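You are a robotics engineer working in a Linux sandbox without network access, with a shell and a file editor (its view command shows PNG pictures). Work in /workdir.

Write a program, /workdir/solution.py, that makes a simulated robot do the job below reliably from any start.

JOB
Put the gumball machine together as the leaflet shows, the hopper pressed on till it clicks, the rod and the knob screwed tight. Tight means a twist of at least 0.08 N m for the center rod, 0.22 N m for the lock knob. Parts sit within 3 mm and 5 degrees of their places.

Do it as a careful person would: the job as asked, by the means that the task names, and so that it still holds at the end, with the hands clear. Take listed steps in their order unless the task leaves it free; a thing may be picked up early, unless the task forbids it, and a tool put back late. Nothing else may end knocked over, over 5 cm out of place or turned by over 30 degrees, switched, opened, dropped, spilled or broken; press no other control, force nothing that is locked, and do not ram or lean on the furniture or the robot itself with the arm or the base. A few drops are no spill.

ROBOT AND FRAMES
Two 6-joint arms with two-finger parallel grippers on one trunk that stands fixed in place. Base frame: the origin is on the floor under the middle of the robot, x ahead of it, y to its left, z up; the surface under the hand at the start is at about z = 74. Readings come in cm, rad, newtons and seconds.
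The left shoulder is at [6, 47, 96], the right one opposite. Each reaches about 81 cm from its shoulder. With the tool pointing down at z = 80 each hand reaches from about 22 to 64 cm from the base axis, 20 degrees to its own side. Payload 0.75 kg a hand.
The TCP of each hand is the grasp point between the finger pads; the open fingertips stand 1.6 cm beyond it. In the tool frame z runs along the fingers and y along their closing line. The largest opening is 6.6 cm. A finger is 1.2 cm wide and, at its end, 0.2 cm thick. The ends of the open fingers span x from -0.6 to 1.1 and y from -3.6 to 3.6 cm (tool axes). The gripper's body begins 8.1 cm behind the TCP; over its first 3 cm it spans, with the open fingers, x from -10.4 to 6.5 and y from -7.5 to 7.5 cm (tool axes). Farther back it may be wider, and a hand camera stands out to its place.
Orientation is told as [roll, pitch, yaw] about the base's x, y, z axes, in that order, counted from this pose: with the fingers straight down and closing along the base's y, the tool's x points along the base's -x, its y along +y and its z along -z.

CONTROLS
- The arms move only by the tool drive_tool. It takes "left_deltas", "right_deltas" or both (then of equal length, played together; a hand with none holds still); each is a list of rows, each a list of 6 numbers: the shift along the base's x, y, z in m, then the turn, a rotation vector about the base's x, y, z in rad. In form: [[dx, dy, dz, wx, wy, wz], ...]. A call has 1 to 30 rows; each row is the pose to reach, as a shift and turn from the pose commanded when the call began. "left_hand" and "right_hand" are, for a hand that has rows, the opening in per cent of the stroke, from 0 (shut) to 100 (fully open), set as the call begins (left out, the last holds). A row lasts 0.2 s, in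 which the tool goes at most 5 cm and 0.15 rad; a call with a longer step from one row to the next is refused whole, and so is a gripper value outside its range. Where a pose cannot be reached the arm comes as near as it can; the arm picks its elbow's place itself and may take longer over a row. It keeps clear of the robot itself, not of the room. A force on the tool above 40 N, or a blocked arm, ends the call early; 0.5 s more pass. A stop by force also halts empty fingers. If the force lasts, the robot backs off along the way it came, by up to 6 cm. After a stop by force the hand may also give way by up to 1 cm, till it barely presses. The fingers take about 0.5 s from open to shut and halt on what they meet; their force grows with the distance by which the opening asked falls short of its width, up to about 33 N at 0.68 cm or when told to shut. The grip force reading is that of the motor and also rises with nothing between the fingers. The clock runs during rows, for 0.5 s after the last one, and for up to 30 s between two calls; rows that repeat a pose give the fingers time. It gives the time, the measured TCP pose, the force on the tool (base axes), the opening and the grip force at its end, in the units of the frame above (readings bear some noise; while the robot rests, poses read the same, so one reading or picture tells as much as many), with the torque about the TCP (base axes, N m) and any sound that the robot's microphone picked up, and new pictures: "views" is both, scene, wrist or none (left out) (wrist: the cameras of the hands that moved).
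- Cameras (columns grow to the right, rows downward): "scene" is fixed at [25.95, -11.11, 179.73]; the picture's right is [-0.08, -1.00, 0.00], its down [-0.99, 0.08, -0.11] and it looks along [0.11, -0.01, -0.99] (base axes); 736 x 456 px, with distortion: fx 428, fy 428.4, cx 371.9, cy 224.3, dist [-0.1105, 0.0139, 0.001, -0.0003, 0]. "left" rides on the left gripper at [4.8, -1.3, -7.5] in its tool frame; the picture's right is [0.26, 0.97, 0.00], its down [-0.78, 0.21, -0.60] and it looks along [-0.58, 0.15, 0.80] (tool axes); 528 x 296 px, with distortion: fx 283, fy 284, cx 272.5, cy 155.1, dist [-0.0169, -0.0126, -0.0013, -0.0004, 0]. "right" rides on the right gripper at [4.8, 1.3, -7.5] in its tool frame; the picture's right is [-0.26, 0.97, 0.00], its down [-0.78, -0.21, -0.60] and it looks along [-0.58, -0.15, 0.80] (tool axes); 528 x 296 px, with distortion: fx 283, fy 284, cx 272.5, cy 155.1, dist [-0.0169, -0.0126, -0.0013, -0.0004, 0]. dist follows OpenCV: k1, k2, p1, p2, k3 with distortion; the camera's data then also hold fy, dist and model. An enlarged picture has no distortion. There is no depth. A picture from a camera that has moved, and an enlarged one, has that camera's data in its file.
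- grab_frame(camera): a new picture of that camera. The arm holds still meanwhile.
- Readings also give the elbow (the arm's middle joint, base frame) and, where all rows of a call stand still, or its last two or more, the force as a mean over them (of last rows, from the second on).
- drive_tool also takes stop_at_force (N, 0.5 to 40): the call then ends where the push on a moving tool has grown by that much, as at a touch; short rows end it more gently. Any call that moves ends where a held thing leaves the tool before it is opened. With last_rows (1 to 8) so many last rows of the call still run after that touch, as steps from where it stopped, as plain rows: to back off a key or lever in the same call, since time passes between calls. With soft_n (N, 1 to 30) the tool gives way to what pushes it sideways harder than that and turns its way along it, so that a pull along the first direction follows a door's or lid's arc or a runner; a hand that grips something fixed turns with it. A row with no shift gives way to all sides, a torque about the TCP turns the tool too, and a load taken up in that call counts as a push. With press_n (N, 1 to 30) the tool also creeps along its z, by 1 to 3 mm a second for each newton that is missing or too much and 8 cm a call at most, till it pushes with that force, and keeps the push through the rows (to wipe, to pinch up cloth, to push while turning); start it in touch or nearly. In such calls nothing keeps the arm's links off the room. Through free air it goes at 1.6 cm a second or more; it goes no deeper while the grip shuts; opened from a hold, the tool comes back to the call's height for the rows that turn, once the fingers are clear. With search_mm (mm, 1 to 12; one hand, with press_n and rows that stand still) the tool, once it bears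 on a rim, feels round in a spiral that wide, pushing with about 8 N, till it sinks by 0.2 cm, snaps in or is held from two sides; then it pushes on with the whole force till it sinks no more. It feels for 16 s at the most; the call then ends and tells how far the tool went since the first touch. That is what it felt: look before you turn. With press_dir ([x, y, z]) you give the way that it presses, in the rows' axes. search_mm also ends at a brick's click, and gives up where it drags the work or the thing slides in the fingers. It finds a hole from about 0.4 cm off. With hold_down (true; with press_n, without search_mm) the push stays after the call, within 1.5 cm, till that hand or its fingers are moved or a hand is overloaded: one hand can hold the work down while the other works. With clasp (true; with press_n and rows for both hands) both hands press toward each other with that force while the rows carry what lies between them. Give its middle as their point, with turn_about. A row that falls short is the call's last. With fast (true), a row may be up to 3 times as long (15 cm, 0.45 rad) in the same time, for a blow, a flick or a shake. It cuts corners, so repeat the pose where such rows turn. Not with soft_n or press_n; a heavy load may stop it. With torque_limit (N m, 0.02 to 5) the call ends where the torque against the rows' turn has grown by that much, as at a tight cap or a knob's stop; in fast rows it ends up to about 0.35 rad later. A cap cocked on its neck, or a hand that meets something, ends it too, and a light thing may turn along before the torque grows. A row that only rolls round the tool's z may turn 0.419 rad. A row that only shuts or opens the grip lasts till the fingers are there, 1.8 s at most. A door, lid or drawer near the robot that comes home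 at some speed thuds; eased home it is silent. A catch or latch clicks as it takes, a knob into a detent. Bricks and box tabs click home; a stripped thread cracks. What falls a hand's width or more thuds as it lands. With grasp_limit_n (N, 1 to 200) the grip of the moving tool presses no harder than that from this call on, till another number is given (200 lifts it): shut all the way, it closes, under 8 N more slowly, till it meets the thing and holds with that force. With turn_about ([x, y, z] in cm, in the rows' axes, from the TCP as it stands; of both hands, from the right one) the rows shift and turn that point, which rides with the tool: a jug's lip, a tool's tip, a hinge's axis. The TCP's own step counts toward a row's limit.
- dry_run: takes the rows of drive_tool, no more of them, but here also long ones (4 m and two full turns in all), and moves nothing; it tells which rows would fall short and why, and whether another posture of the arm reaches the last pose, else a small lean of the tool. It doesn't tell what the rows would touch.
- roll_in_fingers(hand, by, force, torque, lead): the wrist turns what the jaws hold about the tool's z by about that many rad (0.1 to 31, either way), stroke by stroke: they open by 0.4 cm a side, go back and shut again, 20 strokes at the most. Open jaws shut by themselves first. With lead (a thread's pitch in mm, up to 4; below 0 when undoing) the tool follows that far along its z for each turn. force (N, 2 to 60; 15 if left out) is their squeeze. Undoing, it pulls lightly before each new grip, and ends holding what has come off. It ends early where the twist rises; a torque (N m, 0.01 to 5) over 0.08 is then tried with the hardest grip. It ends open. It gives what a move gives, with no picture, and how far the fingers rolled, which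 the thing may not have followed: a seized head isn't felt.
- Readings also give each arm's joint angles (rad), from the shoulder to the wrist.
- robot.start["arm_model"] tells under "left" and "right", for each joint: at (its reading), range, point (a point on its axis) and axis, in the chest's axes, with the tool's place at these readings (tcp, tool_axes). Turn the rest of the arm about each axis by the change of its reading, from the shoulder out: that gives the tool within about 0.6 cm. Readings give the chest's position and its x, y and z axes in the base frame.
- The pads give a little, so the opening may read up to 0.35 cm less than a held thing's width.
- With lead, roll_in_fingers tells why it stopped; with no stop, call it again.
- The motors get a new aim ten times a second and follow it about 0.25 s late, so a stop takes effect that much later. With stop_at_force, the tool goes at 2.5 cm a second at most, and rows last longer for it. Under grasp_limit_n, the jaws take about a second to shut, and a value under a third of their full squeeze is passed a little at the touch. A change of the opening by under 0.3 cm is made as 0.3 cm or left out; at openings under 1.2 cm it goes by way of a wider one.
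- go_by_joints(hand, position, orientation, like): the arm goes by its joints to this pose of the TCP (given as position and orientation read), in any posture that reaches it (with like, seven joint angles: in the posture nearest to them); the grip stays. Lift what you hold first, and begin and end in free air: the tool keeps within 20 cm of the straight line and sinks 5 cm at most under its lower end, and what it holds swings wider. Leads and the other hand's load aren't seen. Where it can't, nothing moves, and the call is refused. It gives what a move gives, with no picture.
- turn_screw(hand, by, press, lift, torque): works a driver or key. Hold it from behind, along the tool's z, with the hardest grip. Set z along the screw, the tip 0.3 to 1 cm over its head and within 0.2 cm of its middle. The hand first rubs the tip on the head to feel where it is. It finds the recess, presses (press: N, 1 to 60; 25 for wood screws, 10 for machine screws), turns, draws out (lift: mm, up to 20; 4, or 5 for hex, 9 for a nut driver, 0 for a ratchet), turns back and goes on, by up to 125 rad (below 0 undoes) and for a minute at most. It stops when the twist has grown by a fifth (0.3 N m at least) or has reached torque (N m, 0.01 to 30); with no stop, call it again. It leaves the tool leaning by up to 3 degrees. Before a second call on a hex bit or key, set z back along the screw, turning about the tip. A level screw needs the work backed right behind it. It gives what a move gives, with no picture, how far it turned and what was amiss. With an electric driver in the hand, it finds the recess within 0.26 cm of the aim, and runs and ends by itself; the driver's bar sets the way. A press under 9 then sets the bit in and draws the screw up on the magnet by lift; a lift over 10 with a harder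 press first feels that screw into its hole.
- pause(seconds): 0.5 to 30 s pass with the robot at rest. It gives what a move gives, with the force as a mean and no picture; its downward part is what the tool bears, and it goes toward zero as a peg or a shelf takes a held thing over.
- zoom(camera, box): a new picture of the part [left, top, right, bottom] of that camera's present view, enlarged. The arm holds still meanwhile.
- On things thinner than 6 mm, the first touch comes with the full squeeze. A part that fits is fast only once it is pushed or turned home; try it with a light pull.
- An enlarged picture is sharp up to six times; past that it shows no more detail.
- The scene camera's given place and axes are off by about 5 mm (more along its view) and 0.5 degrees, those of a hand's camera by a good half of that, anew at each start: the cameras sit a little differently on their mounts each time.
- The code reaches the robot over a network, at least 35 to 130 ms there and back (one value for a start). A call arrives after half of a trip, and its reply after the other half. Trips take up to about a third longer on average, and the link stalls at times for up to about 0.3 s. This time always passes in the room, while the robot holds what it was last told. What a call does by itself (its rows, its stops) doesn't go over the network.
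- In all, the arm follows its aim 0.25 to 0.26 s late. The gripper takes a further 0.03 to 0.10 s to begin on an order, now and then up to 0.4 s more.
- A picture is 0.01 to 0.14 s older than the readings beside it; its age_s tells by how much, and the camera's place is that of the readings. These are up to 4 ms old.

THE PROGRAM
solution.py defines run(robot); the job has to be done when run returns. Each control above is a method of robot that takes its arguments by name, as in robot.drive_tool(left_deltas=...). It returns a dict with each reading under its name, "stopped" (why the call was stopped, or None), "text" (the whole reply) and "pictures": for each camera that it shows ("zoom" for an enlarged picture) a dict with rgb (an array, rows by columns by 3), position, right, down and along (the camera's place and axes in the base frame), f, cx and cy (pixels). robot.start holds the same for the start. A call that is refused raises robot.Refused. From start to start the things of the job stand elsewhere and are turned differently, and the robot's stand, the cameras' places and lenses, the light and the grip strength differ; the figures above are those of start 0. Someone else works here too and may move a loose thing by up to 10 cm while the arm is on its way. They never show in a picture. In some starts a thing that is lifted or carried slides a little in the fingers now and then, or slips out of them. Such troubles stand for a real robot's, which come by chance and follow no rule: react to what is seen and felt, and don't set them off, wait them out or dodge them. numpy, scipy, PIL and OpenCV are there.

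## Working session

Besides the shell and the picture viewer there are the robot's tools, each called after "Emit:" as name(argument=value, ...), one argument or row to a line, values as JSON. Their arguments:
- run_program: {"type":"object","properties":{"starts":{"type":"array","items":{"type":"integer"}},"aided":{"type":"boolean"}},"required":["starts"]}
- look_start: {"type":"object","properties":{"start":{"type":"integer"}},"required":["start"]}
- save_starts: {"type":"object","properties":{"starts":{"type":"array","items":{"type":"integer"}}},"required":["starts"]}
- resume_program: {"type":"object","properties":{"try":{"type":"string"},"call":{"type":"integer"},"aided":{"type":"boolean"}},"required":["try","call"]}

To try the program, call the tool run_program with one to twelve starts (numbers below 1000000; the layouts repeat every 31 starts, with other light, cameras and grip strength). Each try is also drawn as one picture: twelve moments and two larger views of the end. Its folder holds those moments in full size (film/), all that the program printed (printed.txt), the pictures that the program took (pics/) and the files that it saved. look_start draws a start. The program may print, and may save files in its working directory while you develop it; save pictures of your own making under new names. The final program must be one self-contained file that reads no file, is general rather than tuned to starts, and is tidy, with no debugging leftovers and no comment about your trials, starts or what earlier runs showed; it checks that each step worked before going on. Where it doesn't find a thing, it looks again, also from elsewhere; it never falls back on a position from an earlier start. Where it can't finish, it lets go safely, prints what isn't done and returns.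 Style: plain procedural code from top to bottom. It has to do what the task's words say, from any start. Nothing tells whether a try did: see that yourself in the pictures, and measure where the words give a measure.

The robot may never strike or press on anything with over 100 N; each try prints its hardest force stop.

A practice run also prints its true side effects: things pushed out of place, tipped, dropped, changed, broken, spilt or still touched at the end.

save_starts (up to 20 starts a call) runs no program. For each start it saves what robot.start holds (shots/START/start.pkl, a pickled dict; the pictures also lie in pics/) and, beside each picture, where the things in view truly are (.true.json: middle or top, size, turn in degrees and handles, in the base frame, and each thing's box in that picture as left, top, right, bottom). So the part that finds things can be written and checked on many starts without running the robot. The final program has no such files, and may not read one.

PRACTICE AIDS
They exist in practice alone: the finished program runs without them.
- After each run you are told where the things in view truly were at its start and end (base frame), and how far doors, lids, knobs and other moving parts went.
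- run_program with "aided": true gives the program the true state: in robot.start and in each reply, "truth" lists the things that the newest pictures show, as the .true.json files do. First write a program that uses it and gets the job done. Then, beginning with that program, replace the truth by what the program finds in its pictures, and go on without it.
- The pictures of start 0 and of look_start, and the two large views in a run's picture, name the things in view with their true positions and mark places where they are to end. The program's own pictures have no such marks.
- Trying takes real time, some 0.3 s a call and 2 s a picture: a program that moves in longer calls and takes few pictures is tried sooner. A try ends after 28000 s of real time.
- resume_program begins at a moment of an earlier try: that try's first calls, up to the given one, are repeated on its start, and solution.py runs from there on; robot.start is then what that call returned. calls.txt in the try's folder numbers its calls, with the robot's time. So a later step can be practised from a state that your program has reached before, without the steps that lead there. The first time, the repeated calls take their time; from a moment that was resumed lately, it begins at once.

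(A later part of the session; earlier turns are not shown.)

```bash
cd /workdir; cat src/a_geometry.py src/b_parts.py src/c_pictures.py
```

```text
"""Puts the gumball machine together.

Every part has a small 3-D model. The edges of these models are matched in the pictures, and one Kalman filter
keeps the places of the parts, the hands and the cameras. Lengths are in cm, angles in rad.
"""
import cv2
import numpy as np
from scipy.spatial import ConvexHull
from scipy.spatial.transform import Rotation

HANDS = ("left", "right")
TABLE_Z = 74.0
UP = np.array([0.0, 0.0, 1.0])
PLAIN, RED, BLACK, STEEL, GOLD, WHITE, BLUE, GLASS, FINGER = range(9)


# ---------------------------------------------------------------- poses (4 x 4 matrices)

def turn(vector):
    return cv2.Rodrigues(np.array(vector, float))[0]


def turn_vector(rot):
    return Rotation.from_matrix(rot).as_rotvec()


def pose(place=(0, 0, 0), rot=None, yaw=0.0):
    out = np.eye(4)
    out[:3, :3] = turn([0, 0, yaw]) if rot is None else rot
    out[:3, 3] = place
    return out


def inverse(t):
    return pose(-t[:3, :3].T @ t[:3, 3], t[:3, :3].T)


def apply(t, points):
    return np.asarray(points, float) @ t[:3, :3].T + t[:3, 3]


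def twist(step, pivot=np.zeros(3)):
    """The motion that turns by step[3:] about the pivot and then shifts by step[:3]."""
    rot = turn(step[3:])
    return pose(pivot - rot @ pivot + step[:3], rot)


def difference(a, b):
    """The shift and the turn that lead from pose b to pose a."""
    return np.r_[a[:3, 3] - b[:3, 3], turn_vector(a[:3, :3] @ b[:3, :3].T)]


def yaw_of(t):
    return float(np.arctan2(t[1, 0] - t[0, 1], t[0, 0] + t[1, 1]))


def tilt_of(t):
    return float(np.arccos(np.clip(t[2, 2], -1, 1)))


def wrap(angle, period=2 * np.pi):
    return (angle + period / 2) % period - period / 2


def length(vector):
    return float(np.linalg.norm(vector))


def ramp(value, zero, one):
    return np.clip((value - zero) / (one - zero), 0, 1)


# ---------------------------------------------------------------- the arms

SHOULDER = {"left": np.array([6.0, 47.0, 96.0]), "right": np.array([6.0, -47.0, 96.0])}
LINKS = np.array([[0, 0, 0], [6, 0, 30], [0, 0, 30], [0, 0, 0], [0, 0, 0], [0, 0, 20.0]])
AXES = np.array([[0, 0, 1], [0, 1, 0], [0, 1, 0], [0, 0, 1], [0, 1, 0], [0, 0, 1.0]])
DOWN = np.diag([-1.0, 1, -1])


def forward(hand, joints):
    """The tool's pose at these joint angles, and how it shifts and turns with each of them."""
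    rot, place, axes, places = np.eye(3), SHOULDER[hand], [], []
    for angle, axis, link in zip(joints, AXES, LINKS):
        axes.append(rot @ axis)
        places.append(place)
        rot = rot @ turn(axis * angle)
        place = place + rot @ link
    return pose(place, rot), np.vstack([np.cross(axes, place - np.array(places)).T, np.array(axes).T])


def wrist_of(hand, tool):
    return tool[:3, 3] - LINKS[5, 2] * tool[:3, 2] - SHOULDER[hand]


def joints_for(hand, tool):
    wrist = wrist_of(hand, tool)
    upper, fore, span = length(LINKS[1]), length(LINKS[2]), length(wrist)
    crook = np.arctan2(LINKS[1, 0], LINKS[1, 2])
    bend = np.arccos(np.clip((span ** 2 - upper ** 2 - fore ** 2) / (2 * upper * fore), -1, 1))
    heading = np.arctan2(wrist[1], wrist[0])
    pitch = np.arctan2(length(wrist[:2]), wrist[2]) - np.arctan2(fore * np.sin(bend), upper + fore * np.cos(bend))
    m = (turn([0, 0, heading]) @ turn([0, pitch + bend, 0])).T @ tool[:3, :3]
    return np.array([heading, pitch - crook, bend + crook, np.arctan2(m[1, 2], m[0, 2]),
                     np.arccos(np.clip(m[2, 2], -1, 1)), np.arctan2(m[2, 1], -m[2, 0])])


def read_pose(reply, hand):
    return pose(reply[hand + "_position"], Rotation.from_euler("xyz", reply[hand + "_orientation"]).as_matrix() @ DOWN)


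# ---------------------------------------------------------------- meshes

def loft(loops, colour, closed=False):
    """A solid through counter-clockwise loops of equal length, listed bottom, outside, top."""
    loops = np.array(loops, float)
    count, n = loops.shape[:2]
    faces = [[k * n + i, k * n + (i + 1) % n, (k + 1) % count * n + (i + 1) % n, (k + 1) % count * n + i]
             for k in range(count - (not closed)) for i in range(n)]
    if not closed:
        faces += [list(range(n - 1, -1, -1)), list(range((count - 1) * n, count * n))]
    return {"points": loops.reshape(-1, 3), "faces": faces, "colours": [colour] * len(faces)}


def lathe(profile, colour, closed=False, sides=40):
    angles = np.arange(sides) * 2 * np.pi / sides
    return loft([[(r * np.cos(a), r * np.sin(a), z) for a in angles] for r, z in profile], colour, closed)


def prism(outline, low, high, colour):
    return loft([[(x, y, z) for x, y in outline] for z in (low, high)], colour)


def rectangle(x0, x1, y0, y1, z):
    return [(x0, y0, z), (x1, y0, z), (x1, y1, z), (x0, y1, z)]


def block(x0, x1, y0, y1, low, high, colour):
    return loft([rectangle(x0, x1, y0, y1, z) for z in (low, high)], colour)


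def oblong(x, y, z, cut):
    """A level rectangle of these half sizes with its corners cut."""
    return [(a, b, z) for a, b in [(x, cut - y), (x, y - cut), (x - cut, y), (cut - x, y),
                                   (-x, y - cut), (-x, cut - y), (cut - x, -y), (x - cut, -y)]]


def moved(piece, t):
    return dict(piece, points=apply(t, piece["points"]))


def mesh(*pieces):
    """Joins pieces and lists their face normals and their edges with the two faces at each."""
    points, faces, colours = np.zeros((0, 3)), [], []
    for piece in pieces:
        faces += [np.array(face) + len(points) for face in piece["faces"]]
        points = np.vstack([points, piece["points"]])
        colours += piece["colours"]
    normals = np.array([np.cross(points[f], points[np.roll(f, -1)]).sum(0) for f in faces])
    normals /= np.linalg.norm(normals, axis=1, keepdims=True) + 1e-12
    owner = {(a, b): k for k, f in enumerate(faces) for a, b in zip(f, np.roll(f, -1))}
    edges = np.array([(a, b, k, owner[b, a]) for (a, b), k in owner.items() if a < b])
    middle = (points.min(0) + points.max(0)) / 2
    return {"points": points, "faces": faces, "normals": normals, "edges": edges, "colours": np.array(colours),
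            "first": np.array([f[0] for f in faces]), "middle": middle,
            "radius": np.linalg.norm(points - middle, axis=1).max(),
            "sharp": (normals[edges[:, 2]] * normals[edges[:, 3]]).sum(1) < 0.8}


# ---------------------------------------------------------------- the parts (origin in the middle of the foot)

def base_mesh():
    out, inner, slot, floor, rail = 5.2, 4.62, 2.29, 4.19, 4.73
    walls = [(slot, -out), (out, -out), (out, out), (-out, out), (-out, -out), (-slot, -out), (-slot, -inner),
             (-inner, -inner), (-inner, inner), (inner, inner), (inner, -inner), (slot, -inner)]
    return mesh(loft([oblong(6.4, 6.4, 0.05, 0.15), oblong(6.4, 6.4, 0.92, 0.15), oblong(6.21, 6.21, 1.11, 0.1)], RED),
                block(-out, out, -out, out, 1.11, floor, RED), prism(walls, floor, 9.0, RED),
                block(-slot, slot, -out, -inner, floor, 4.48, RED),
                block(2.75, 2.98, -1.41, 3.0, floor, rail, RED), block(-2.98, -2.75, -1.41, 3.0, floor, rail, RED),
                block(-2.05, 2.05, -2.05, -1.82, floor, rail, RED), block(-2.05, 2.05, 3.29, 3.51, floor, rail, RED),
                block(-1.5, 1.5, -5.75, -out, 1.4, 3.85, STEEL))


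def cup_mesh():
    return mesh(loft([oblong(2.5, 2.4, 0, 0.15), oblong(2.5, 2.4, 3.8, 0.15), oblong(2.29, 2.19, 3.8, 0.05),
                      oblong(2.29, 2.19, 0.2, 0.05)], BLACK))


def mechanism_mesh():
    half = [(2.8, -0.74), (2.8, -0.39), (2.17, -0.39), (2.17, 0.39), (2.75, 0.39), (2.75, 1.53)]
    return mesh(prism(half + [(-x, y) for x, y in half[::-1]], 0, 4.5, STEEL),
                block(-1.67, 1.67, -2.04, -1.28, 1.47, 2.06, GOLD), block(-1.28, 1.28, -0.7, -0.48, 4.4, 4.51, BLACK))


def hopper_mesh():
    return mesh(block(-5.2, 5.2, -5.2, 5.2, 0.55, 1.08, RED), block(-4.5, 4.5, -4.5, 4.5, 0, 0.55, RED),
                lathe([(3.62, 1.08), (3.9, 1.08), (3.9, 2.6), (3.75, 2.93), (3.62, 2.93)], RED, True),
                lathe([(0.48, 1.08), (0.48, 3.67)], RED, sides=16), lathe([(0.3, 3.67), (0.3, 5.0)], STEEL, sides=16))


def wheel_mesh():
    return mesh(lathe([(3.04, 0), (3.4, 0), (3.4, 0.89), (3.04, 0.89)], WHITE, True),
                lathe([(0.55, 0), (1.07, 0), (1.07, 2.5), (0.55, 2.5)], WHITE, True, 24),
                *[moved(block(1.0, 3.06, -0.2, 0.2, 0, 0.89, WHITE), pose(yaw=k * np.pi / 3)) for k in range(6)])


def plate_mesh():
    angles = np.linspace(0, 0.99, 6)
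    blade = [(3.4 * np.cos(a), 3.4 * np.sin(a)) for a in angles] + [(1.5 * np.cos(a), 1.5 * np.sin(a)) for a in angles[::-1]]
    return mesh(lathe([(1.22, 0), (1.7, 0), (1.7, 1.6), (1.22, 1.6)], BLUE, True, 32),
                *[moved(prism(blade, 0, 0.34, BLUE), pose(yaw=k * 2 * np.pi / 3)) for k in range(3)])


def rod_mesh():
    return mesh(lathe([(0.8, 0), (0.8, 7.0)], STEEL, sides=6), lathe([(0.3, 7.0), (0.3, 11.0)], STEEL, sides=16))


def stand_mesh():
    return mesh(loft([oblong(2.6, 2.6, 0, 0.08), oblong(2.6, 2.6, 2.5, 0.08), oblong(1.04, 1.04, 2.5, 0.01),
                      oblong(1.04, 1.04, 0.4, 0.01)], BLACK))


def globe_mesh():
    ball = [(5.98 * np.cos(a), 4.8 + 4.95 * np.sin(a)) for a in np.linspace(-0.66, 0.74, 12)]
    return mesh(lathe([(4.0, 1.25), (4.0, 0), (4.3, 0), (4.3, 1.25)] + ball + [(3.85, 8.55), (3.85, 9.6), (3.6, 9.6), (3.6, 8.55)],
                      GLASS, sides=48))


def ring_mesh():
    return mesh(lathe([(4.0, 0), (4.4, 0), (4.4, 1.2), (3.32, 1.2), (3.32, 0.78), (4.0, 0.78)], BLACK, True, 48))


def lid_mesh():
    return mesh(lathe([(0.39, 0), (4.85, 0), (4.85, 0.25), (4.38, 0.96), (1.585, 1.79), (1.585, 3.1), (0.39, 3.1)],
                      RED, True, 48))


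def knob_mesh():
    return mesh(lathe([(1.39, 0), (1.39, 1.4), (1.22, 1.75), (0.61, 2.1)], GOLD, sides=24))


def finger_mesh(opening, whole):
    """Both fingers in the tool's frame: their wedges alone, or whole."""
    sections = [(-3.3, -2.24, 1.46, 0.5, 2.33), (1.5, -0.5, 0.5, 0.0, 0.16)]
    if whole:
        sections = [(-6.2, -3.3, 2.7, 0.8, 2.9), (-5.2, -3.0, 2.8, 0.7, 2.9), (-4.0, -2.55, 2.2, 0.58, 2.6)] + sections
    spans = lambda side, near, far: sorted((side * (opening / 2 + near), side * (opening / 2 + far)))
    return mesh(*[loft([rectangle(TIP_X + x0, TIP_X + x1, *spans(side, near, far), z) for z, x0, x1, near, far in sections], FINGER)
                  for side in (1, -1)])


TIP_X = 0.35
MESHES = {"base": base_mesh(), "cup": cup_mesh(), "mechanism": mechanism_mesh(), "hopper": hopper_mesh(),
          "wheel": wheel_mesh(), "plate": plate_mesh(), "rod": rod_mesh(), "globe": globe_mesh(), "ring": ring_mesh(),
          "lid": lid_mesh(), "knob": knob_mesh(), "stand": stand_mesh()}


# ---------------------------------------------------------------- pictures

SHADES = np.array([[170, 170, 170], [130, 25, 30], [35, 35, 35], [170, 170, 170], [170, 130, 40], [170, 170, 170],
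                   [35, 70, 130], [170, 170, 170], [25, 25, 25]], np.float32)


def camera_pose(picture):
    u, _, vt = np.linalg.svd(np.array([picture["right"], picture["down"], picture["along"]], float).T)
    return pose(picture["position"], u @ vt)


def make_view(picture, camera):
    """A picture without distortion, with its lens and with how much each pixel looks like each material."""
    rgb, f, cx, cy = picture["rgb"], picture["f"], picture["cx"], picture["cy"]
    if picture.get("dist") is not None:
        lens = np.array([[f, 0, cx], [0, picture.get("fy", f), cy], [0, 0, 1.0]])
        plain = np.array([[f, 0, cx], [0, f, cy], [0, 0, 1.0]])
        maps = cv2.initUndistortRectifyMap(lens, np.array(picture["dist"], float), None, plain, rgb.shape[1::-1], cv2.CV_32FC1)
        rgb = cv2.remap(rgb, *maps, cv2.INTER_CUBIC, borderMode=cv2.BORDER_REPLICATE)
    image = cv2.GaussianBlur(rgb.astype(np.float32), (0, 0), 0.8)
    r, g, b = image.transpose(2, 0, 1)
    gold = ramp((g - b) / (g + b + 20), 0.16, 0.3)
    red = ramp((r - g) / (r + g + 20), 0.08, 0.22) * (1 - gold)
    blue = ramp((b - r) / (b + r + 20), 0.08, 0.25)
    grey, bright = 1 - np.maximum(np.maximum(red, gold), blue), image.max(2)
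    black, anything = grey * ramp(bright, 135, 85), np.ones_like(r)
    looks = np.array([anything, red, black, anything, gold, grey * ramp(bright, 35, 70), blue, anything, black])
    return {"rgb": rgb, "image": image, "looks": looks, "camera": camera, "pose": camera_pose(picture), "f": f,
            "centre": np.array([cx, cy], float), "size": np.array(rgb.shape[1::-1])}


def pixels(view, points):
    local = apply(inverse(view["pose"]), points)
    return local[..., :2] / np.maximum(local[..., 2:], 0.3) * view["f"] + view["centre"]


def on_level(view, uv, z):
    """Where the rays through these pixels meet the level z."""
    flat = (np.asarray(uv, float) - view["centre"]) / view["f"]
    ray = np.concatenate([flat, np.ones(flat.shape[:-1] + (1,))], -1) @ view["pose"][:3, :3].T
    return view["pose"][:3, 3] + ray * (z - view["pose"][2, 3]) / ray[..., 2:]


def render(view, things):
    """Which face shows at each pixel (0: none), and each face's plane, normal, material and thing."""
    width, height = view["size"]
    nearness, index = np.zeros((height, width), np.float32), np.zeros((height, width), np.int32)
    planes, normals, colours, owners = [np.zeros((1, 3))], [np.zeros((1, 3))], [[PLAIN]], [[-1]]
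    count, (cx, cy), f = 1, view["centre"], view["f"]
    xs, ys = np.arange(width, dtype=np.float32), np.arange(height, dtype=np.float32)[:, None]
    to_pixels = np.array([[1 / f, 0, -cx / f], [0, 1 / f, -cy / f], [0, 0, 1]])
    for number, (shape, place) in enumerate(things):
        local = inverse(view["pose"]) @ place
        points, normal = apply(local, shape["points"]), shape["normals"] @ local[:3, :3].T
        offset = (normal * points[shape["first"]]).sum(1)
        plane = normal / np.minimum(offset, -1e-6)[:, None] @ to_pixels
        uv = np.clip(points[:, :2] / np.maximum(points[:, 2:], 0.3) * f + view["centre"], -3e4, 3e4)
        fine = np.round(uv * 16).astype(np.int32)
        for k in np.flatnonzero((offset < -1e-3) & (shape["colours"] != GLASS)):
            face = shape["faces"][k]
            x0, y0, w, h = cv2.boundingRect(fine[face] >> 4)
            x1, y1, x0, y0 = min(x0 + w + 1, width), min(y0 + h + 1, height), max(x0, 0), max(y0, 0)
            if x1 <= x0 or y1 <= y0:
                continue
            mask = np.zeros((y1 - y0, x1 - x0), np.uint8)
            cv2.fillPoly(mask, [fine[face] - np.int32([x0 * 16, y0 * 16])], 1, shift=4)
            a, b, c = plane[k].tolist()
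            near = np.minimum(a * xs[x0:x1] + (b * ys[y0:y1] + c), 1 / max(points[face, 2].min(), 0.3))
            mask = mask.view(bool) & (near > nearness[y0:y1, x0:x1])
            nearness[y0:y1, x0:x1][mask] = near[mask]
            index[y0:y1, x0:x1][mask] = count + k
        count += len(plane)
        planes.append(plane)
        normals.append(normal)
        colours.append(shape["colours"])
        owners.append([number] * len(plane))
    return {"index": index, "nearness": nearness, "planes": np.vstack(planes), "normals": np.vstack(normals),
            "colours": np.concatenate(colours), "owners": np.concatenate(owners)}


def edge_normals(view, points, ways):
    way = pixels(view, points + 0.01 * ways) - pixels(view, points)
    return way[:, ::-1] * [1, -1] / (np.linalg.norm(way, axis=1, keepdims=True) + 1e-9)


def edge_samples(view, shape, place, others, margin=5):
    """Points on the edges of a thing that the camera should see, with their directions and the materials beside them."""
    drawn = render(view, [(shape, place)] + others)
    points = apply(place, shape["points"])
    facing = ((shape["normals"] @ place[:3, :3].T) * (view["pose"][:3, 3] - points[shape["first"]])).sum(1) > 0
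    a, b, f1, f2 = shape["edges"].T
    glass = shape["colours"][0] == GLASS
    edges = np.flatnonzero((facing[f1] != facing[f2]) | (shape["sharp"] & (facing[f1] | glass)))
    corners = pixels(view, points)
    sizes = np.minimum(np.linalg.norm(corners[a[edges]] - corners[b[edges]], axis=1), 2000)
    sizes /= np.clip(sizes.sum() / 500, 2, 5)
    ends = np.cumsum(sizes)
    marks = np.arange(0.5, ends[-1])
    which = np.searchsorted(ends, marks)
    share, edges = 1 - (ends[which] - marks) / sizes[which], edges[which]
    ways = points[b[edges]] - points[a[edges]]
    points = points[a[edges]] + ways * share[:, None]
    ways /= np.linalg.norm(ways, axis=1, keepdims=True)
    uv, depth = pixels(view, points), apply(inverse(view["pose"]), points)[:, 2]
    keep = ((uv > 5) & (uv < view["size"] - 6)).all(1) & (depth > 2)
    uv, normals = np.clip(uv, 5, view["size"] - 6), edge_normals(view, points, ways)
    at = lambda picture, spots: picture[tuple(np.round(spots).astype(int).T[::-1])]
    sides = [at(drawn["index"], uv + side * normals) for side in (-2, 2)]
    gaps = [1 / np.maximum((drawn["planes"][s, :2] * uv).sum(1) + drawn["planes"][s, 2], 1e-4) - depth for s in sides]
    colours = np.column_stack([drawn["colours"][s] for s in sides])
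    cover = np.where(drawn["owners"][drawn["index"]] > 0, drawn["nearness"], 0).astype(np.float32)
    keep &= np.minimum(*gaps) > -0.25
    keep &= at(cv2.erode(drawn["nearness"], np.ones((3, 3), np.uint8)), uv) * (depth - 0.25) < 1
    keep &= at(cv2.dilate(cover, np.ones((2 * margin + 1,) * 2, np.uint8)), uv) * (depth - 0.6) < 1
    keep &= (((drawn["normals"][sides[0]] * drawn["normals"][sides[1]]).sum(1) < 0.85) | (np.abs(gaps[0] - gaps[1]) > 0.2)
             | (colours[:, 0] != colours[:, 1]) | glass)
    keep &= ~np.isin(colours, (BLACK, FINGER)).all(1) | (colours == BLACK).all(1)
    return {"points": points[keep], "ways": ways[keep], "colours": colours[keep], "edges": edges[keep], "share": share[keep]}


def edge_merit(view, colours, before, after, step):
    """How well each colour step (0 to 1) suits an edge with these materials at the pixels before and after it."""
    spot = lambda uv: np.clip(uv + 0.5, 0, view["size"] - 1).astype(int).T[::-1]
    (v0, u0), (v1, u1) = spot(before), spot(after)
    looks = view["looks"][colours[:, 0], v0, u0] * view["looks"][colours[:, 1], v1, u1]
    if step is None:
        step = view["image"][v1, u1] - view["image"][v0, u0]
    else:
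        step = step.swapaxes(0, 1)
    size = np.sqrt((step * step).sum(-1))
    wrong = (step * (SHADES[colours[:, 1]] - SHADES[colours[:, 0]])).sum(-1) < 0
    half = np.where(colours[:, 0] == colours[:, 1], 10, np.where(SHADES[colours[:, 0], 1] == SHADES[colours[:, 1], 1], 12, 30))
    return (size / (size + half) * (0.1 + 0.9 * looks) * (1 - 0.8 * wrong)).T


def match_edges(view, edges, width):
    """For each edge point: its normal, how far along that the picture's edge lies, and the merit of the match."""
    uv, normals = pixels(view, edges["points"]), edge_normals(view, edges["points"], edges["ways"])
    reach = int(2.5 * width) + 2
    line = uv[:, None] + np.arange(-reach - 1, reach + 2)[None, :, None] * normals[:, None]
    shade = 0
    for side in (-1.5, 0, 1.5):
        spots = (line + side * (normals[:, ::-1] * [1, -1])[:, None]).astype(np.float32)
        shade = shade + cv2.remap(view["image"], spots[..., 0], spots[..., 1], cv2.INTER_LINEAR, borderMode=cv2.BORDER_REPLICATE) / 3
    step, line = shade[:, 2:] - shade[:, :-2], line[:, 1:-1]
    size, offsets = np.linalg.norm(step, axis=2), np.arange(-reach, reach + 1)
    merit = edge_merit(view, edges["colours"], line - 2.5 * normals[:, None], line + 2.5 * normals[:, None], step * 1.6)
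    merit = merit[:, 1:-1] * (size[:, 1:-1] > size[:, :-2]) * (size[:, 1:-1] >= size[:, 2:])
    merit *= np.exp(-0.5 * (offsets[1:-1] / width) ** 2)
    rows, best = np.arange(len(uv)), merit.argmax(1)
    a, b, c = (size[rows, best + k] for k in range(3))
    return normals, offsets[best + 1] + np.clip((a - c) / (2 * (a - 2 * b + c) - 1e-6), -0.5, 0.5), merit[rows, best]


def pixel_rates(view, points, normals, pivot):
    """How far each point's image moves along its normal for a small shift and turn about the pivot."""
    local = apply(inverse(view["pose"]), points)
    rate = np.column_stack([normals, -(normals * local[:, :2]).sum(1) / local[:, 2]]) * view["f"] / local[:, 2:]
    rate = rate @ view["pose"][:3, :3].T
    return np.hstack([rate, np.cross(points - pivot, rate)])


def shifted(edges, motion):
    return dict(edges, points=apply(motion, edges["points"]), ways=edges["ways"] @ motion[:3, :3].T)


def search_pose(view, edges, pivot, doubt):
    """A few distinct steps, drawn from the doubt about a thing's pose, that bring its edges near those in the picture."""
    few = slice(None, None, 1 + len(edges["points"]) // 130)
    points, colours = edges["points"][few], edges["colours"][few]
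    uv, normals = pixels(view, points), edge_normals(view, points, edges["ways"][few])
    root = np.linalg.cholesky(doubt)
    rates = np.stack([pixel_rates(view, points, np.tile(axis, (len(uv), 1)), pivot) for axis in np.eye(2)], 1) @ root
    _, spread, axes = np.linalg.svd(rates.reshape(-1, 6) / np.sqrt(len(uv)), full_matrices=False)
    rates, root = rates @ axes.T, root @ axes.T
    if spread[0] < 1.5:
        return [np.zeros(6)]
    gap = 2.0
    while np.prod(1 + 3 * spread / gap) > 1500:
        gap *= 1.2
    random = np.random.default_rng(0)
    draws = random.normal(size=(int(np.prod(1 + 3 * spread / gap) * 2) + 100, 6)) * 1.3 * np.minimum(spread / gap, 1)
    for narrowing in range(4):
        spots = uv[:, None] + (rates @ draws.T).transpose(0, 2, 1)
        merit = edge_merit(view, colours, spots - gap * normals[:, None], spots + gap * normals[:, None], None)
        order = np.argsort((draws ** 2).sum(1) / 250 - merit.mean(0))[:300]
        best = []
        while len(order) and len(best) < (8, 6, 4, 3)[narrowing]:
            best.append(draws[order[0]])
            order = order[np.linalg.norm((draws[order] - best[-1]) * spread, axis=1) > 1.5 * gap]
        draws = np.vstack([best] + [draw + random.normal(size=(60, 6)) * np.minimum(0.45 * gap / spread, 0.7) for draw in best])
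        gap = max(2.0, 0.6 * gap)
    return [root @ draw for draw in best]


def refine_pose(view, edges, pivot, doubt, step, widths):
    """Fits edge points to the picture. Gives the step, what the picture tells about it, and the merit of the fit."""
    for width in widths:
        now = shifted(edges, twist(step, pivot))
        normals, offsets, merit = match_edges(view, now, width)
        rates = pixel_rates(view, now["points"], normals, pivot + step[:3])
        blur = 0.02 * view["f"] / length(pivot - view["pose"][:3, 3])
        weights = merit / (0.15 * width ** 2 + blur ** 2) * min(1, 40 / len(merit))
        told = rates.T @ (rates * weights[:, None])
        pull = rates.T @ (weights * offsets) + told @ step
        step = np.linalg.solve(told + np.linalg.inv(doubt), pull)
    return {"step": step, "told": told, "pull": pull, "merit": merit.mean(), "count": len(merit),
            "surprise": step @ np.linalg.solve(doubt, step)}


def fit_pose(view, shape, place, doubt, others):
    """Where a thing lies in a picture, as a step about its middle from the expected place; None if it is out of sight."""
    pivot = apply(place, shape["middle"])
    edges = edge_samples(view, shape, place, others)
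    if len(edges["points"]) < 15:
        return None
    fits = [refine_pose(view, edges, pivot, doubt, step, (3, 3, 2, 2, 1.5)) for step in search_pose(view, edges, pivot, doubt)]
    step = max(fits, key=lambda fit: fit["merit"] - fit["surprise"] / 250)["step"]
    edges = edge_samples(view, shape, twist(step, pivot) @ place, others)
    if len(edges["points"]) < 15:
        return None
    return refine_pose(view, shifted(edges, inverse(twist(step, pivot))), pivot, doubt, step, (2, 2, 1.5, 1.5, 1.5))
```

```bash
cd /workdir; cat src/d_filter.py src/d_finding.py
```

```text
# ---------------------------------------------------------------- the filter: frames that hang on one another

FRAMES = ["table", "scene", "left", "right", "left eye", "right eye", "left joints", "right joints"] + list(MESHES)
SLOT = {name: slice(6 * k, 6 * k + 6) for k, name in enumerate(FRAMES)}
SAG = np.array([0.07, 0.07, 0.07, 0.0035, 0.0035, 0.0035])


def new_world(robot):
    start = robot.start
    world = {"robot": robot, "reply": start, "parent": dict.fromkeys(MESHES, "table"), "local": {},
             "doubt": np.eye(6 * len(FRAMES)) * 1e-8, "offsets": {}, "read": {}, "mount": {}, "aim": {}, "bias": {}, "way": {}, "lens": {}, "held": {}, "seats": {}, "shift": np.zeros(3), "stuck": set(), "heard": ""}
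    set_frame(world, "table", None, pose([0, 0, TABLE_Z]), [0, 0, 0.15, 0, 0, 0])
    set_frame(world, "scene", None, camera_pose(start["pictures"]["scene"]), [0.5, 0.5, 1.0, 0.009, 0.009, 0.009])
    for hand in HANDS:
        world["read"][hand] = read_pose(start, hand)
        world["aim"][hand] = joints_for(hand, pose(start[hand + "_position"], DOWN))
        world["mount"][hand] = inverse(world["read"][hand]) @ camera_pose(start["pictures"][hand])
        world["offsets"][hand], world["bias"][hand], world["way"][hand] = np.zeros((3, 6))
        loosen(world, hand + " joints", [0.008, 0.012, 0.012, 0.035, 0.035, 0.05])
        set_frame(world, hand, None, pose(), SAG)
        set_frame(world, hand + " eye", hand, world["mount"][hand], [0.35, 0.35, 0.35, 0.005, 0.005, 0.005])
    for camera, picture in start["pictures"].items():
        world["lens"][camera] = dict(picture, size=np.array(picture["rgb"].shape[1::-1]))
    return world


def set_frame(world, name, parent, local, spread):
    world["parent"][name], world["local"][name] = parent, local
    world["doubt"][SLOT[name]] = 0
    world["doubt"][:, SLOT[name]] = 0
    loosen(world, name, spread)


def loosen(world, name, spread):
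    world["doubt"][SLOT[name], SLOT[name]] += np.diag(np.square(spread) + 1e-8)


def arm_state(world, hand):
    """The tool's pose with the joints' zero errors put right, and how it changes with them."""
    joints = joints_for(hand, world["read"][hand])
    true, rates = forward(hand, joints + world["offsets"][hand])
    return true @ inverse(forward(hand, joints)[0]) @ world["read"][hand], rates


def placed(world, name):
    parent, local = world["parent"][name], world["local"][name]
    if name in HANDS:
        return arm_state(world, name)[0] @ local
    return local if parent is None else placed(world, parent) @ local


def rates_of(world, name, pivot):
    """How a frame shifts at the pivot, and turns, with each number of the filter's state."""
    rates = np.zeros((6, 6 * len(FRAMES)))
    while name is not None:
        place = placed(world, name)
        carry = np.eye(6)
        carry[:3, 3:] = np.cross(np.eye(3), pivot - place[:3, 3]).T
        rates[:, SLOT[name]] = carry @ np.kron(np.eye(2), place[:3, :3])
        if name in HANDS:
            rates[:, SLOT[name + " joints"]] = carry @ arm_state(world, name)[1]
        name = world["parent"][name]
    return rates


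def learn(world, rates, told, pull):
    """Takes in a measurement of rates @ state, given by its information matrix and vector."""
    gain = world["doubt"] @ rates.T @ np.linalg.inv(np.eye(len(told)) + told @ rates @ world["doubt"] @ rates.T)
    step = gain @ pull
    doubt = world["doubt"] - gain @ told @ rates @ world["doubt"]
    world["doubt"] = (doubt + doubt.T) / 2
    for name in world["local"]:
        world["local"][name] = world["local"][name] @ twist(step[SLOT[name]])
    for hand in HANDS:
        world["offsets"][hand] = world["offsets"][hand] + step[SLOT[hand + " joints"]]


def hang(world, name, parent):
    """Hangs a frame on another one, leaving its place and what is known about that as they are."""
    place = placed(world, name)
    change = np.eye(6 * len(FRAMES))
    change[SLOT[name]] = np.kron(np.eye(2), place[:3, :3].T) @ (rates_of(world, name, place[:3, 3])
                                                               - rates_of(world, parent, place[:3, 3]))
    world["doubt"] = change @ world["doubt"] @ change.T
    world["parent"][name], world["local"][name] = parent, inverse(placed(world, parent)) @ place


def note_reading(world, hand, reading):
    """Takes in a new reading of a hand's pose; the farther it has moved, the less is known of its sag."""
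    step = difference(reading, world["read"][hand])
    world["read"][hand] = reading
    kept = np.exp(-(length(step[:3]) + 20 * length(step[3:])) / 25)
    world["local"][hand] = twist(kept * difference(world["local"][hand], pose()))
    world["doubt"][SLOT[hand]] *= kept
    world["doubt"][:, SLOT[hand]] *= kept
    loosen(world, hand, SAG * np.sqrt(1 - kept ** 2))


def call(world, control, **arguments):
    reply = getattr(world["robot"], control)(**arguments)
    world["heard"] += " " + str(reply.get("heard") or "")
    if "right_position" in reply:
        world["reply"] = reply
        for hand in HANDS:
            note_reading(world, hand, read_pose(reply, hand))
    return reply


# ---------------------------------------------------------------- looking

def eye_of(camera):
    return camera if camera == "scene" else camera + " eye"


def opening(world, hand):
    return world["reply"][hand + "_gripper_width"]


def snap(world, camera, points=None):
    """A new picture, enlarged on these points if any are given."""
    if points is None:
        view = make_view(call(world, "grab_frame", camera=camera)["pictures"][camera], camera)
    else:
        view = make_view(call(world, "zoom", camera=camera, box=box_round(world, camera, points))["pictures"]["zoom"], camera)
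    if camera in HANDS:
        note_reading(world, camera, view["pose"] @ inverse(world["mount"][camera]))
    view["pose"] = placed(world, eye_of(camera))
    return view


def box_round(world, camera, points):
    lens = world["lens"][camera]
    local = apply(inverse(placed(world, eye_of(camera))), points)
    flat = local[:, :2] / np.maximum(local[:, 2:], 1)
    uv = np.clip(flat * (1 + lens["dist"][0] * np.minimum((flat ** 2).sum(1, keepdims=True), 1)) * lens["f"]
                 + [lens["cx"], lens["cy"]], 0, lens["size"])
    half = lens["size"] / 2 * np.clip(((uv.max(0) - uv.min(0) + 16) / lens["size"]).max(), 1 / 6, 0.98)
    middle = np.clip((uv.min(0) + uv.max(0)) / 2, half, lens["size"] - half)
    return [int(value) for value in np.r_[middle - half, middle + half]]


def outline(world, name, extra=0.0):
    """Points all round a part, pushed outward by the extra distance."""
    shape = MESHES[name]
    spokes = shape["points"][::1 + len(shape["points"]) // 100] - shape["middle"]
    return apply(placed(world, name), shape["middle"] + spokes * (1 + extra / np.linalg.norm(spokes, axis=1, keepdims=True)))


def in_the_way(world, view, name, shape, place):
    """The other things that show near a thing in a picture."""
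    things = [(MESHES[other], placed(world, other)) for other in MESHES if other != name and other in world["local"]]
    eye = view["pose"][:3, 3]

    def cone(thing):
        way = apply(thing[1], thing[0]["middle"]) - eye
        return way / length(way), np.arcsin(min(thing[0]["radius"] / length(way), 1))

    way, width = cone((shape, place))
    things = [thing for thing in things if np.arccos(np.clip(cone(thing)[0] @ way, -1, 1)) < cone(thing)[1] + width]
    return things + [(finger_mesh(opening(world, hand), True), placed(world, hand)) for hand in HANDS if hand != name]


def measure(world, view, name):
    """Fits a part, or a hand's fingers, to a picture, without changing what is known."""
    view["pose"], place = placed(world, eye_of(view["camera"])), placed(world, name)
    shape = finger_mesh(opening(world, name), False) if name in HANDS else MESHES[name]
    pivot = apply(place, shape["middle"])
    rates = rates_of(world, name, pivot) - rates_of(world, eye_of(view["camera"]), pivot)
    doubt = rates @ world["doubt"] @ rates.T + 1e-8 * np.eye(6)
    fit = fit_pose(view, shape, place, doubt, [] if name in HANDS else in_the_way(world, view, name, shape, place))
    return fit and dict(fit, rates=rates)


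def observe(world, view, name):
    """Learns from a picture where a thing is. Tells whether it was seen."""
    fit = measure(world, view, name)
    seen = fit is not None and fit["merit"] > LEAST_MERIT.get(name, 0.3) and fit["surprise"] < 40
    if seen:
        learn(world, fit["rates"], fit["told"], fit["pull"])
    return seen


LEAST_MERIT = {"globe": 0.15, "rod": 0.2}


# ---------------------------------------------------------------- finding the parts on the table

CELL = 0.25
GRID = np.mgrid[16:80:CELL, -62:42:CELL, TABLE_Z:TABLE_Z + 1][..., 0].transpose(1, 2, 0)
# For each part as seen from above: its material, the height and the two radii at which that shows, and after
# how many degrees of turn it looks the same.
SIGNS = {"base": (RED, 4, 0, 7.2, 360), "lid": (RED, 1, 0, 4.8, 0), "hopper": (RED, 1.1, 0, 6.0, 90), "ring": (BLACK, 1, 3.3, 4.4, 0),
         "plate": (BLUE, 0.5, 1.2, 3.2, 120), "knob": (GOLD, 1.2, 0, 1.3, 0), "globe": (GLASS, 5, 3.8, 5.8, 0),
         "cup": (BLACK, 2.5, 0, 2.7, 180), "stand": (BLACK, 1.8, 1.2, 2.8, 90), "wheel": (WHITE, 0.9, 0, 3.4, 60),
         "mechanism": (STEEL, 2.5, 0, 2.3, 360)}
SURE_MERIT = {"globe": 0.32, "knob": 0.32, "stand": 0.2}
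ROD_IN_STAND = pose([0, 0, 0.4])
LOOKOUTS = [("right", 28, -25, 0.2), ("left", 28, 15, -0.2), ("right", 45, -42, 1.2), ("left", 45, 30, -1.2)]


def from_above(view, layer, height):
    uv = pixels(view, GRID + UP * height).astype(np.float32)
    return cv2.remap(layer, uv[..., 0], uv[..., 1], cv2.INTER_LINEAR)


def bare_table(view):
    """How much each pixel looks like the table's top."""
    shade = np.log(view["image"] + 8)
    middle = from_above(view, shade, 0)[(np.abs(GRID[..., 0] - 45) < 17) & (np.abs(GRID[..., 1] + 10) < 27)]
    table = np.median(middle[middle[:, 0] > 0], axis=0)
    for allowed in (1.6, 1.0):
        off = shade - table
        bright = off.mean(2)
        bare = (ramp(np.linalg.norm(off - bright[..., None], axis=2) / allowed, 0.07, 0.035)
                * ramp(bright / allowed, -0.35, -0.2) * ramp(bright / allowed, 0.18, 0.1)).astype(np.float32)
        weight = cv2.GaussianBlur(bare, (0, 0), 25)[..., None]
        table = (cv2.GaussianBlur(shade * bare[..., None], (0, 0), 25) + 0.05 * table) / (weight + 0.05)
    return bare


def ring_mean(layer, inner, outer):
    reach = int(outer / CELL) + 1
    radii = np.hypot(*np.mgrid[-reach:reach + 1, -reach:reach + 1]) * CELL
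    kernel = ((radii >= inner) & (radii <= outer)).astype(np.float32)
    return cv2.filter2D(layer, -1, kernel / kernel.sum(), borderType=cv2.BORDER_CONSTANT)


def likely_spots(view, bare, name, taken):
    """Places where the table shows a patch of a part's size and colour, with their scores, the likeliest first."""
    material, height, inner, outer, _ = SIGNS[name]
    looks = view["looks"][material] if material in (RED, BLUE, GOLD) else 1 - view["looks"][[RED, BLUE]].max(0)
    if material in (BLACK, WHITE, GLASS):
        dark = ramp(view["image"].mean(2) / np.average(view["image"].mean(2), weights=bare + 1e-6), 0.75, 0.55)
        looks = looks * (dark if material == BLACK else 1 - 0.7 * dark)
    patch, around = from_above(view, (looks * (1 - bare)).astype(np.float32), height), from_above(view, bare, height)
    score = (ring_mean(patch, inner, outer) - ring_mean(patch, outer + 0.6, outer + 1.8)) * (0.3 + ring_mean(around, outer + 1, outer + 3))
    for thing in taken:
        score[sideways_gap(thing, GRID) < 0.4 * outer] = 0
    spots = []
    while score.max() > 0.15 and len(spots) < 5:
        spots.append((score.max(), GRID.reshape(-1, 3)[score.argmax()]))
        score[np.linalg.norm(GRID - spots[-1][1], axis=2) < outer + 2] = 0
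    return spots


def try_spot(view, name, spot, riders):
    """The merit and the pose of the best fit of a part near a spot, in whatever turn. The riders stand in or on it."""
    period, fits = SIGNS[name][4], [(0.0, pose(spot))]
    doubt = np.diag(np.square([0.7, 0.7, 0.2, 0.005, 0.005, 0.15 if period else 0.001]))
    for yaw in np.radians(range(0, max(period, 1), 30)):
        place = pose(spot, yaw=yaw)
        fit = fit_pose(view, MESHES[name], place, doubt, [(shape, place @ local) for shape, local in riders])
        if fit:
            fits.append((fit["merit"], twist(fit["step"], apply(place, MESHES[name]["middle"])) @ place))
    print("   tried", name, spot, np.round([fit[0] for fit in fits[1:]], 2))  # DBG
    return max(fits, key=lambda fit: fit[0])


def riders_of(world, name):
    if name == "stand":
        return [(MESHES["rod"], ROD_IN_STAND)]
    return [(MESHES[other], inverse(placed(world, name)) @ placed(world, other)) for other in machine(world)[1:] if name == "base"]


def search(world, camera, names):
    """Searches all that a camera sees for these parts. Gives the names of those that it didn't find."""
    view, missing = overview(world, camera), list(names)
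    bare = bare_table(view)
    for name in names:
        best, size = (0.0,), SIGNS[name][3] + 2
        for score, spot in likely_spots(view, bare, name, obstacles(world, missing + (machine(world) if name == "base" else []))):
            if 0.75 * score > best[0]:
                close = snap(world, camera, spot + np.mgrid[-size:size:2j, -size:size:2j, 0:BODIES[name][3]:2j].reshape(3, -1).T)
                merit, place = try_spot(close, name, spot, riders_of(world, name))
                if merit > SURE_MERIT.get(name, 0.36) and score * merit > best[0]:
                    best = (score * merit, place, close)
        if best[0]:
            set_frame(world, name, "table", pose(best[1][:3, 3] * [1, 1, 0], yaw=yaw_of(best[1])), [0.1, 0.1, 0, 0, 0, 0.03])
            fit = measure(world, best[2], name)
            if fit:
                loosen(world, name, [10, 10, 0, 0, 0, 0.1])
                learn(world, fit["rates"], fit["told"], fit["pull"])
                missing.remove(name)
    return missing


def overview(world, camera):
    return snap(world, camera, None if camera in HANDS else np.mgrid[21:75:2j, -56:36:2j, TABLE_Z:TABLE_Z + 1].reshape(3, -1).T)


def find(world, names):
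    """Looks for parts from above and then, as long as any is missing, with the hands' cameras from several sides."""
    for hand in HANDS:
        park(world, hand)
    missing = search(world, "scene", names)
    for hand, x, y, yaw in LOOKOUTS:
        if missing:
            glide(world, hand, [pose([x, y, 108], turn([0, 0, yaw]) @ DOWN)], width=FULL_OPENING)
            missing = search(world, hand, missing)
            park(world, hand)
    if missing and search(world, "scene", missing):
        raise Trouble("not found: " + ", ".join(missing))


def survey(world):
    find(world, list(SIGNS))
    stand = world["local"]["stand"]
    set_frame(world, "rod", "stand", ROD_IN_STAND @ pose(yaw=wrap(yaw_of(stand), np.pi / 2) - yaw_of(stand)), [0.1, 0.1, 0, 0.01, 0.01, 0.05])
    hang(world, "rod", "table")
    view = overview(world, "scene")
    mark_out(world, from_above(view, bare_table(view), 0) > 0.5)


def mark_out(world, bare):
    """Takes for the place to work in what lies between the parts, and the bare table within the box round them."""
    points = np.vstack([footprint(name, placed(world, name)) for name in BODIES])
    sides = ConvexHull(points[:, :2]).equations
    between = (GRID[..., :2] @ sides[:, :2].T + sides[:, 2]).max(-1) < 0
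    boxed = ((GRID > points.min(0)) & (GRID < points.max(0)))[..., :2].all(-1)
    world["area"] = CELL * cv2.distanceTransform((between | boxed & bare).astype(np.uint8), cv2.DIST_L2, 5)
    world["back"] = max(points[:, 0].max() + 1.5, placed(world, "stand")[0, 3] + 10)


def review(world):
    """Checks from above that the loose parts still are where they were, and finds those that aren't."""
    for hand in HANDS:
        park(world, hand)
    view, lost = overview(world, "scene"), []
    there = lambda fit, name: fit is not None and fit["merit"] > SURE_MERIT.get(name, 0.36) and fit["surprise"] < 40
    for name in SIGNS:
        if name != "stand" and world["parent"][name] == "table":
            loosen(world, name, [0.05, 0.05, 0, 0, 0, 0.005])
            if not (there(measure(world, view, name), name)
                    or there(measure(world, snap(world, "scene", outline(world, name, 2)), name), name)):
                lost.append(name)
    if lost:
        print("   lost", lost)  # DBG
        find(world, lost)
```

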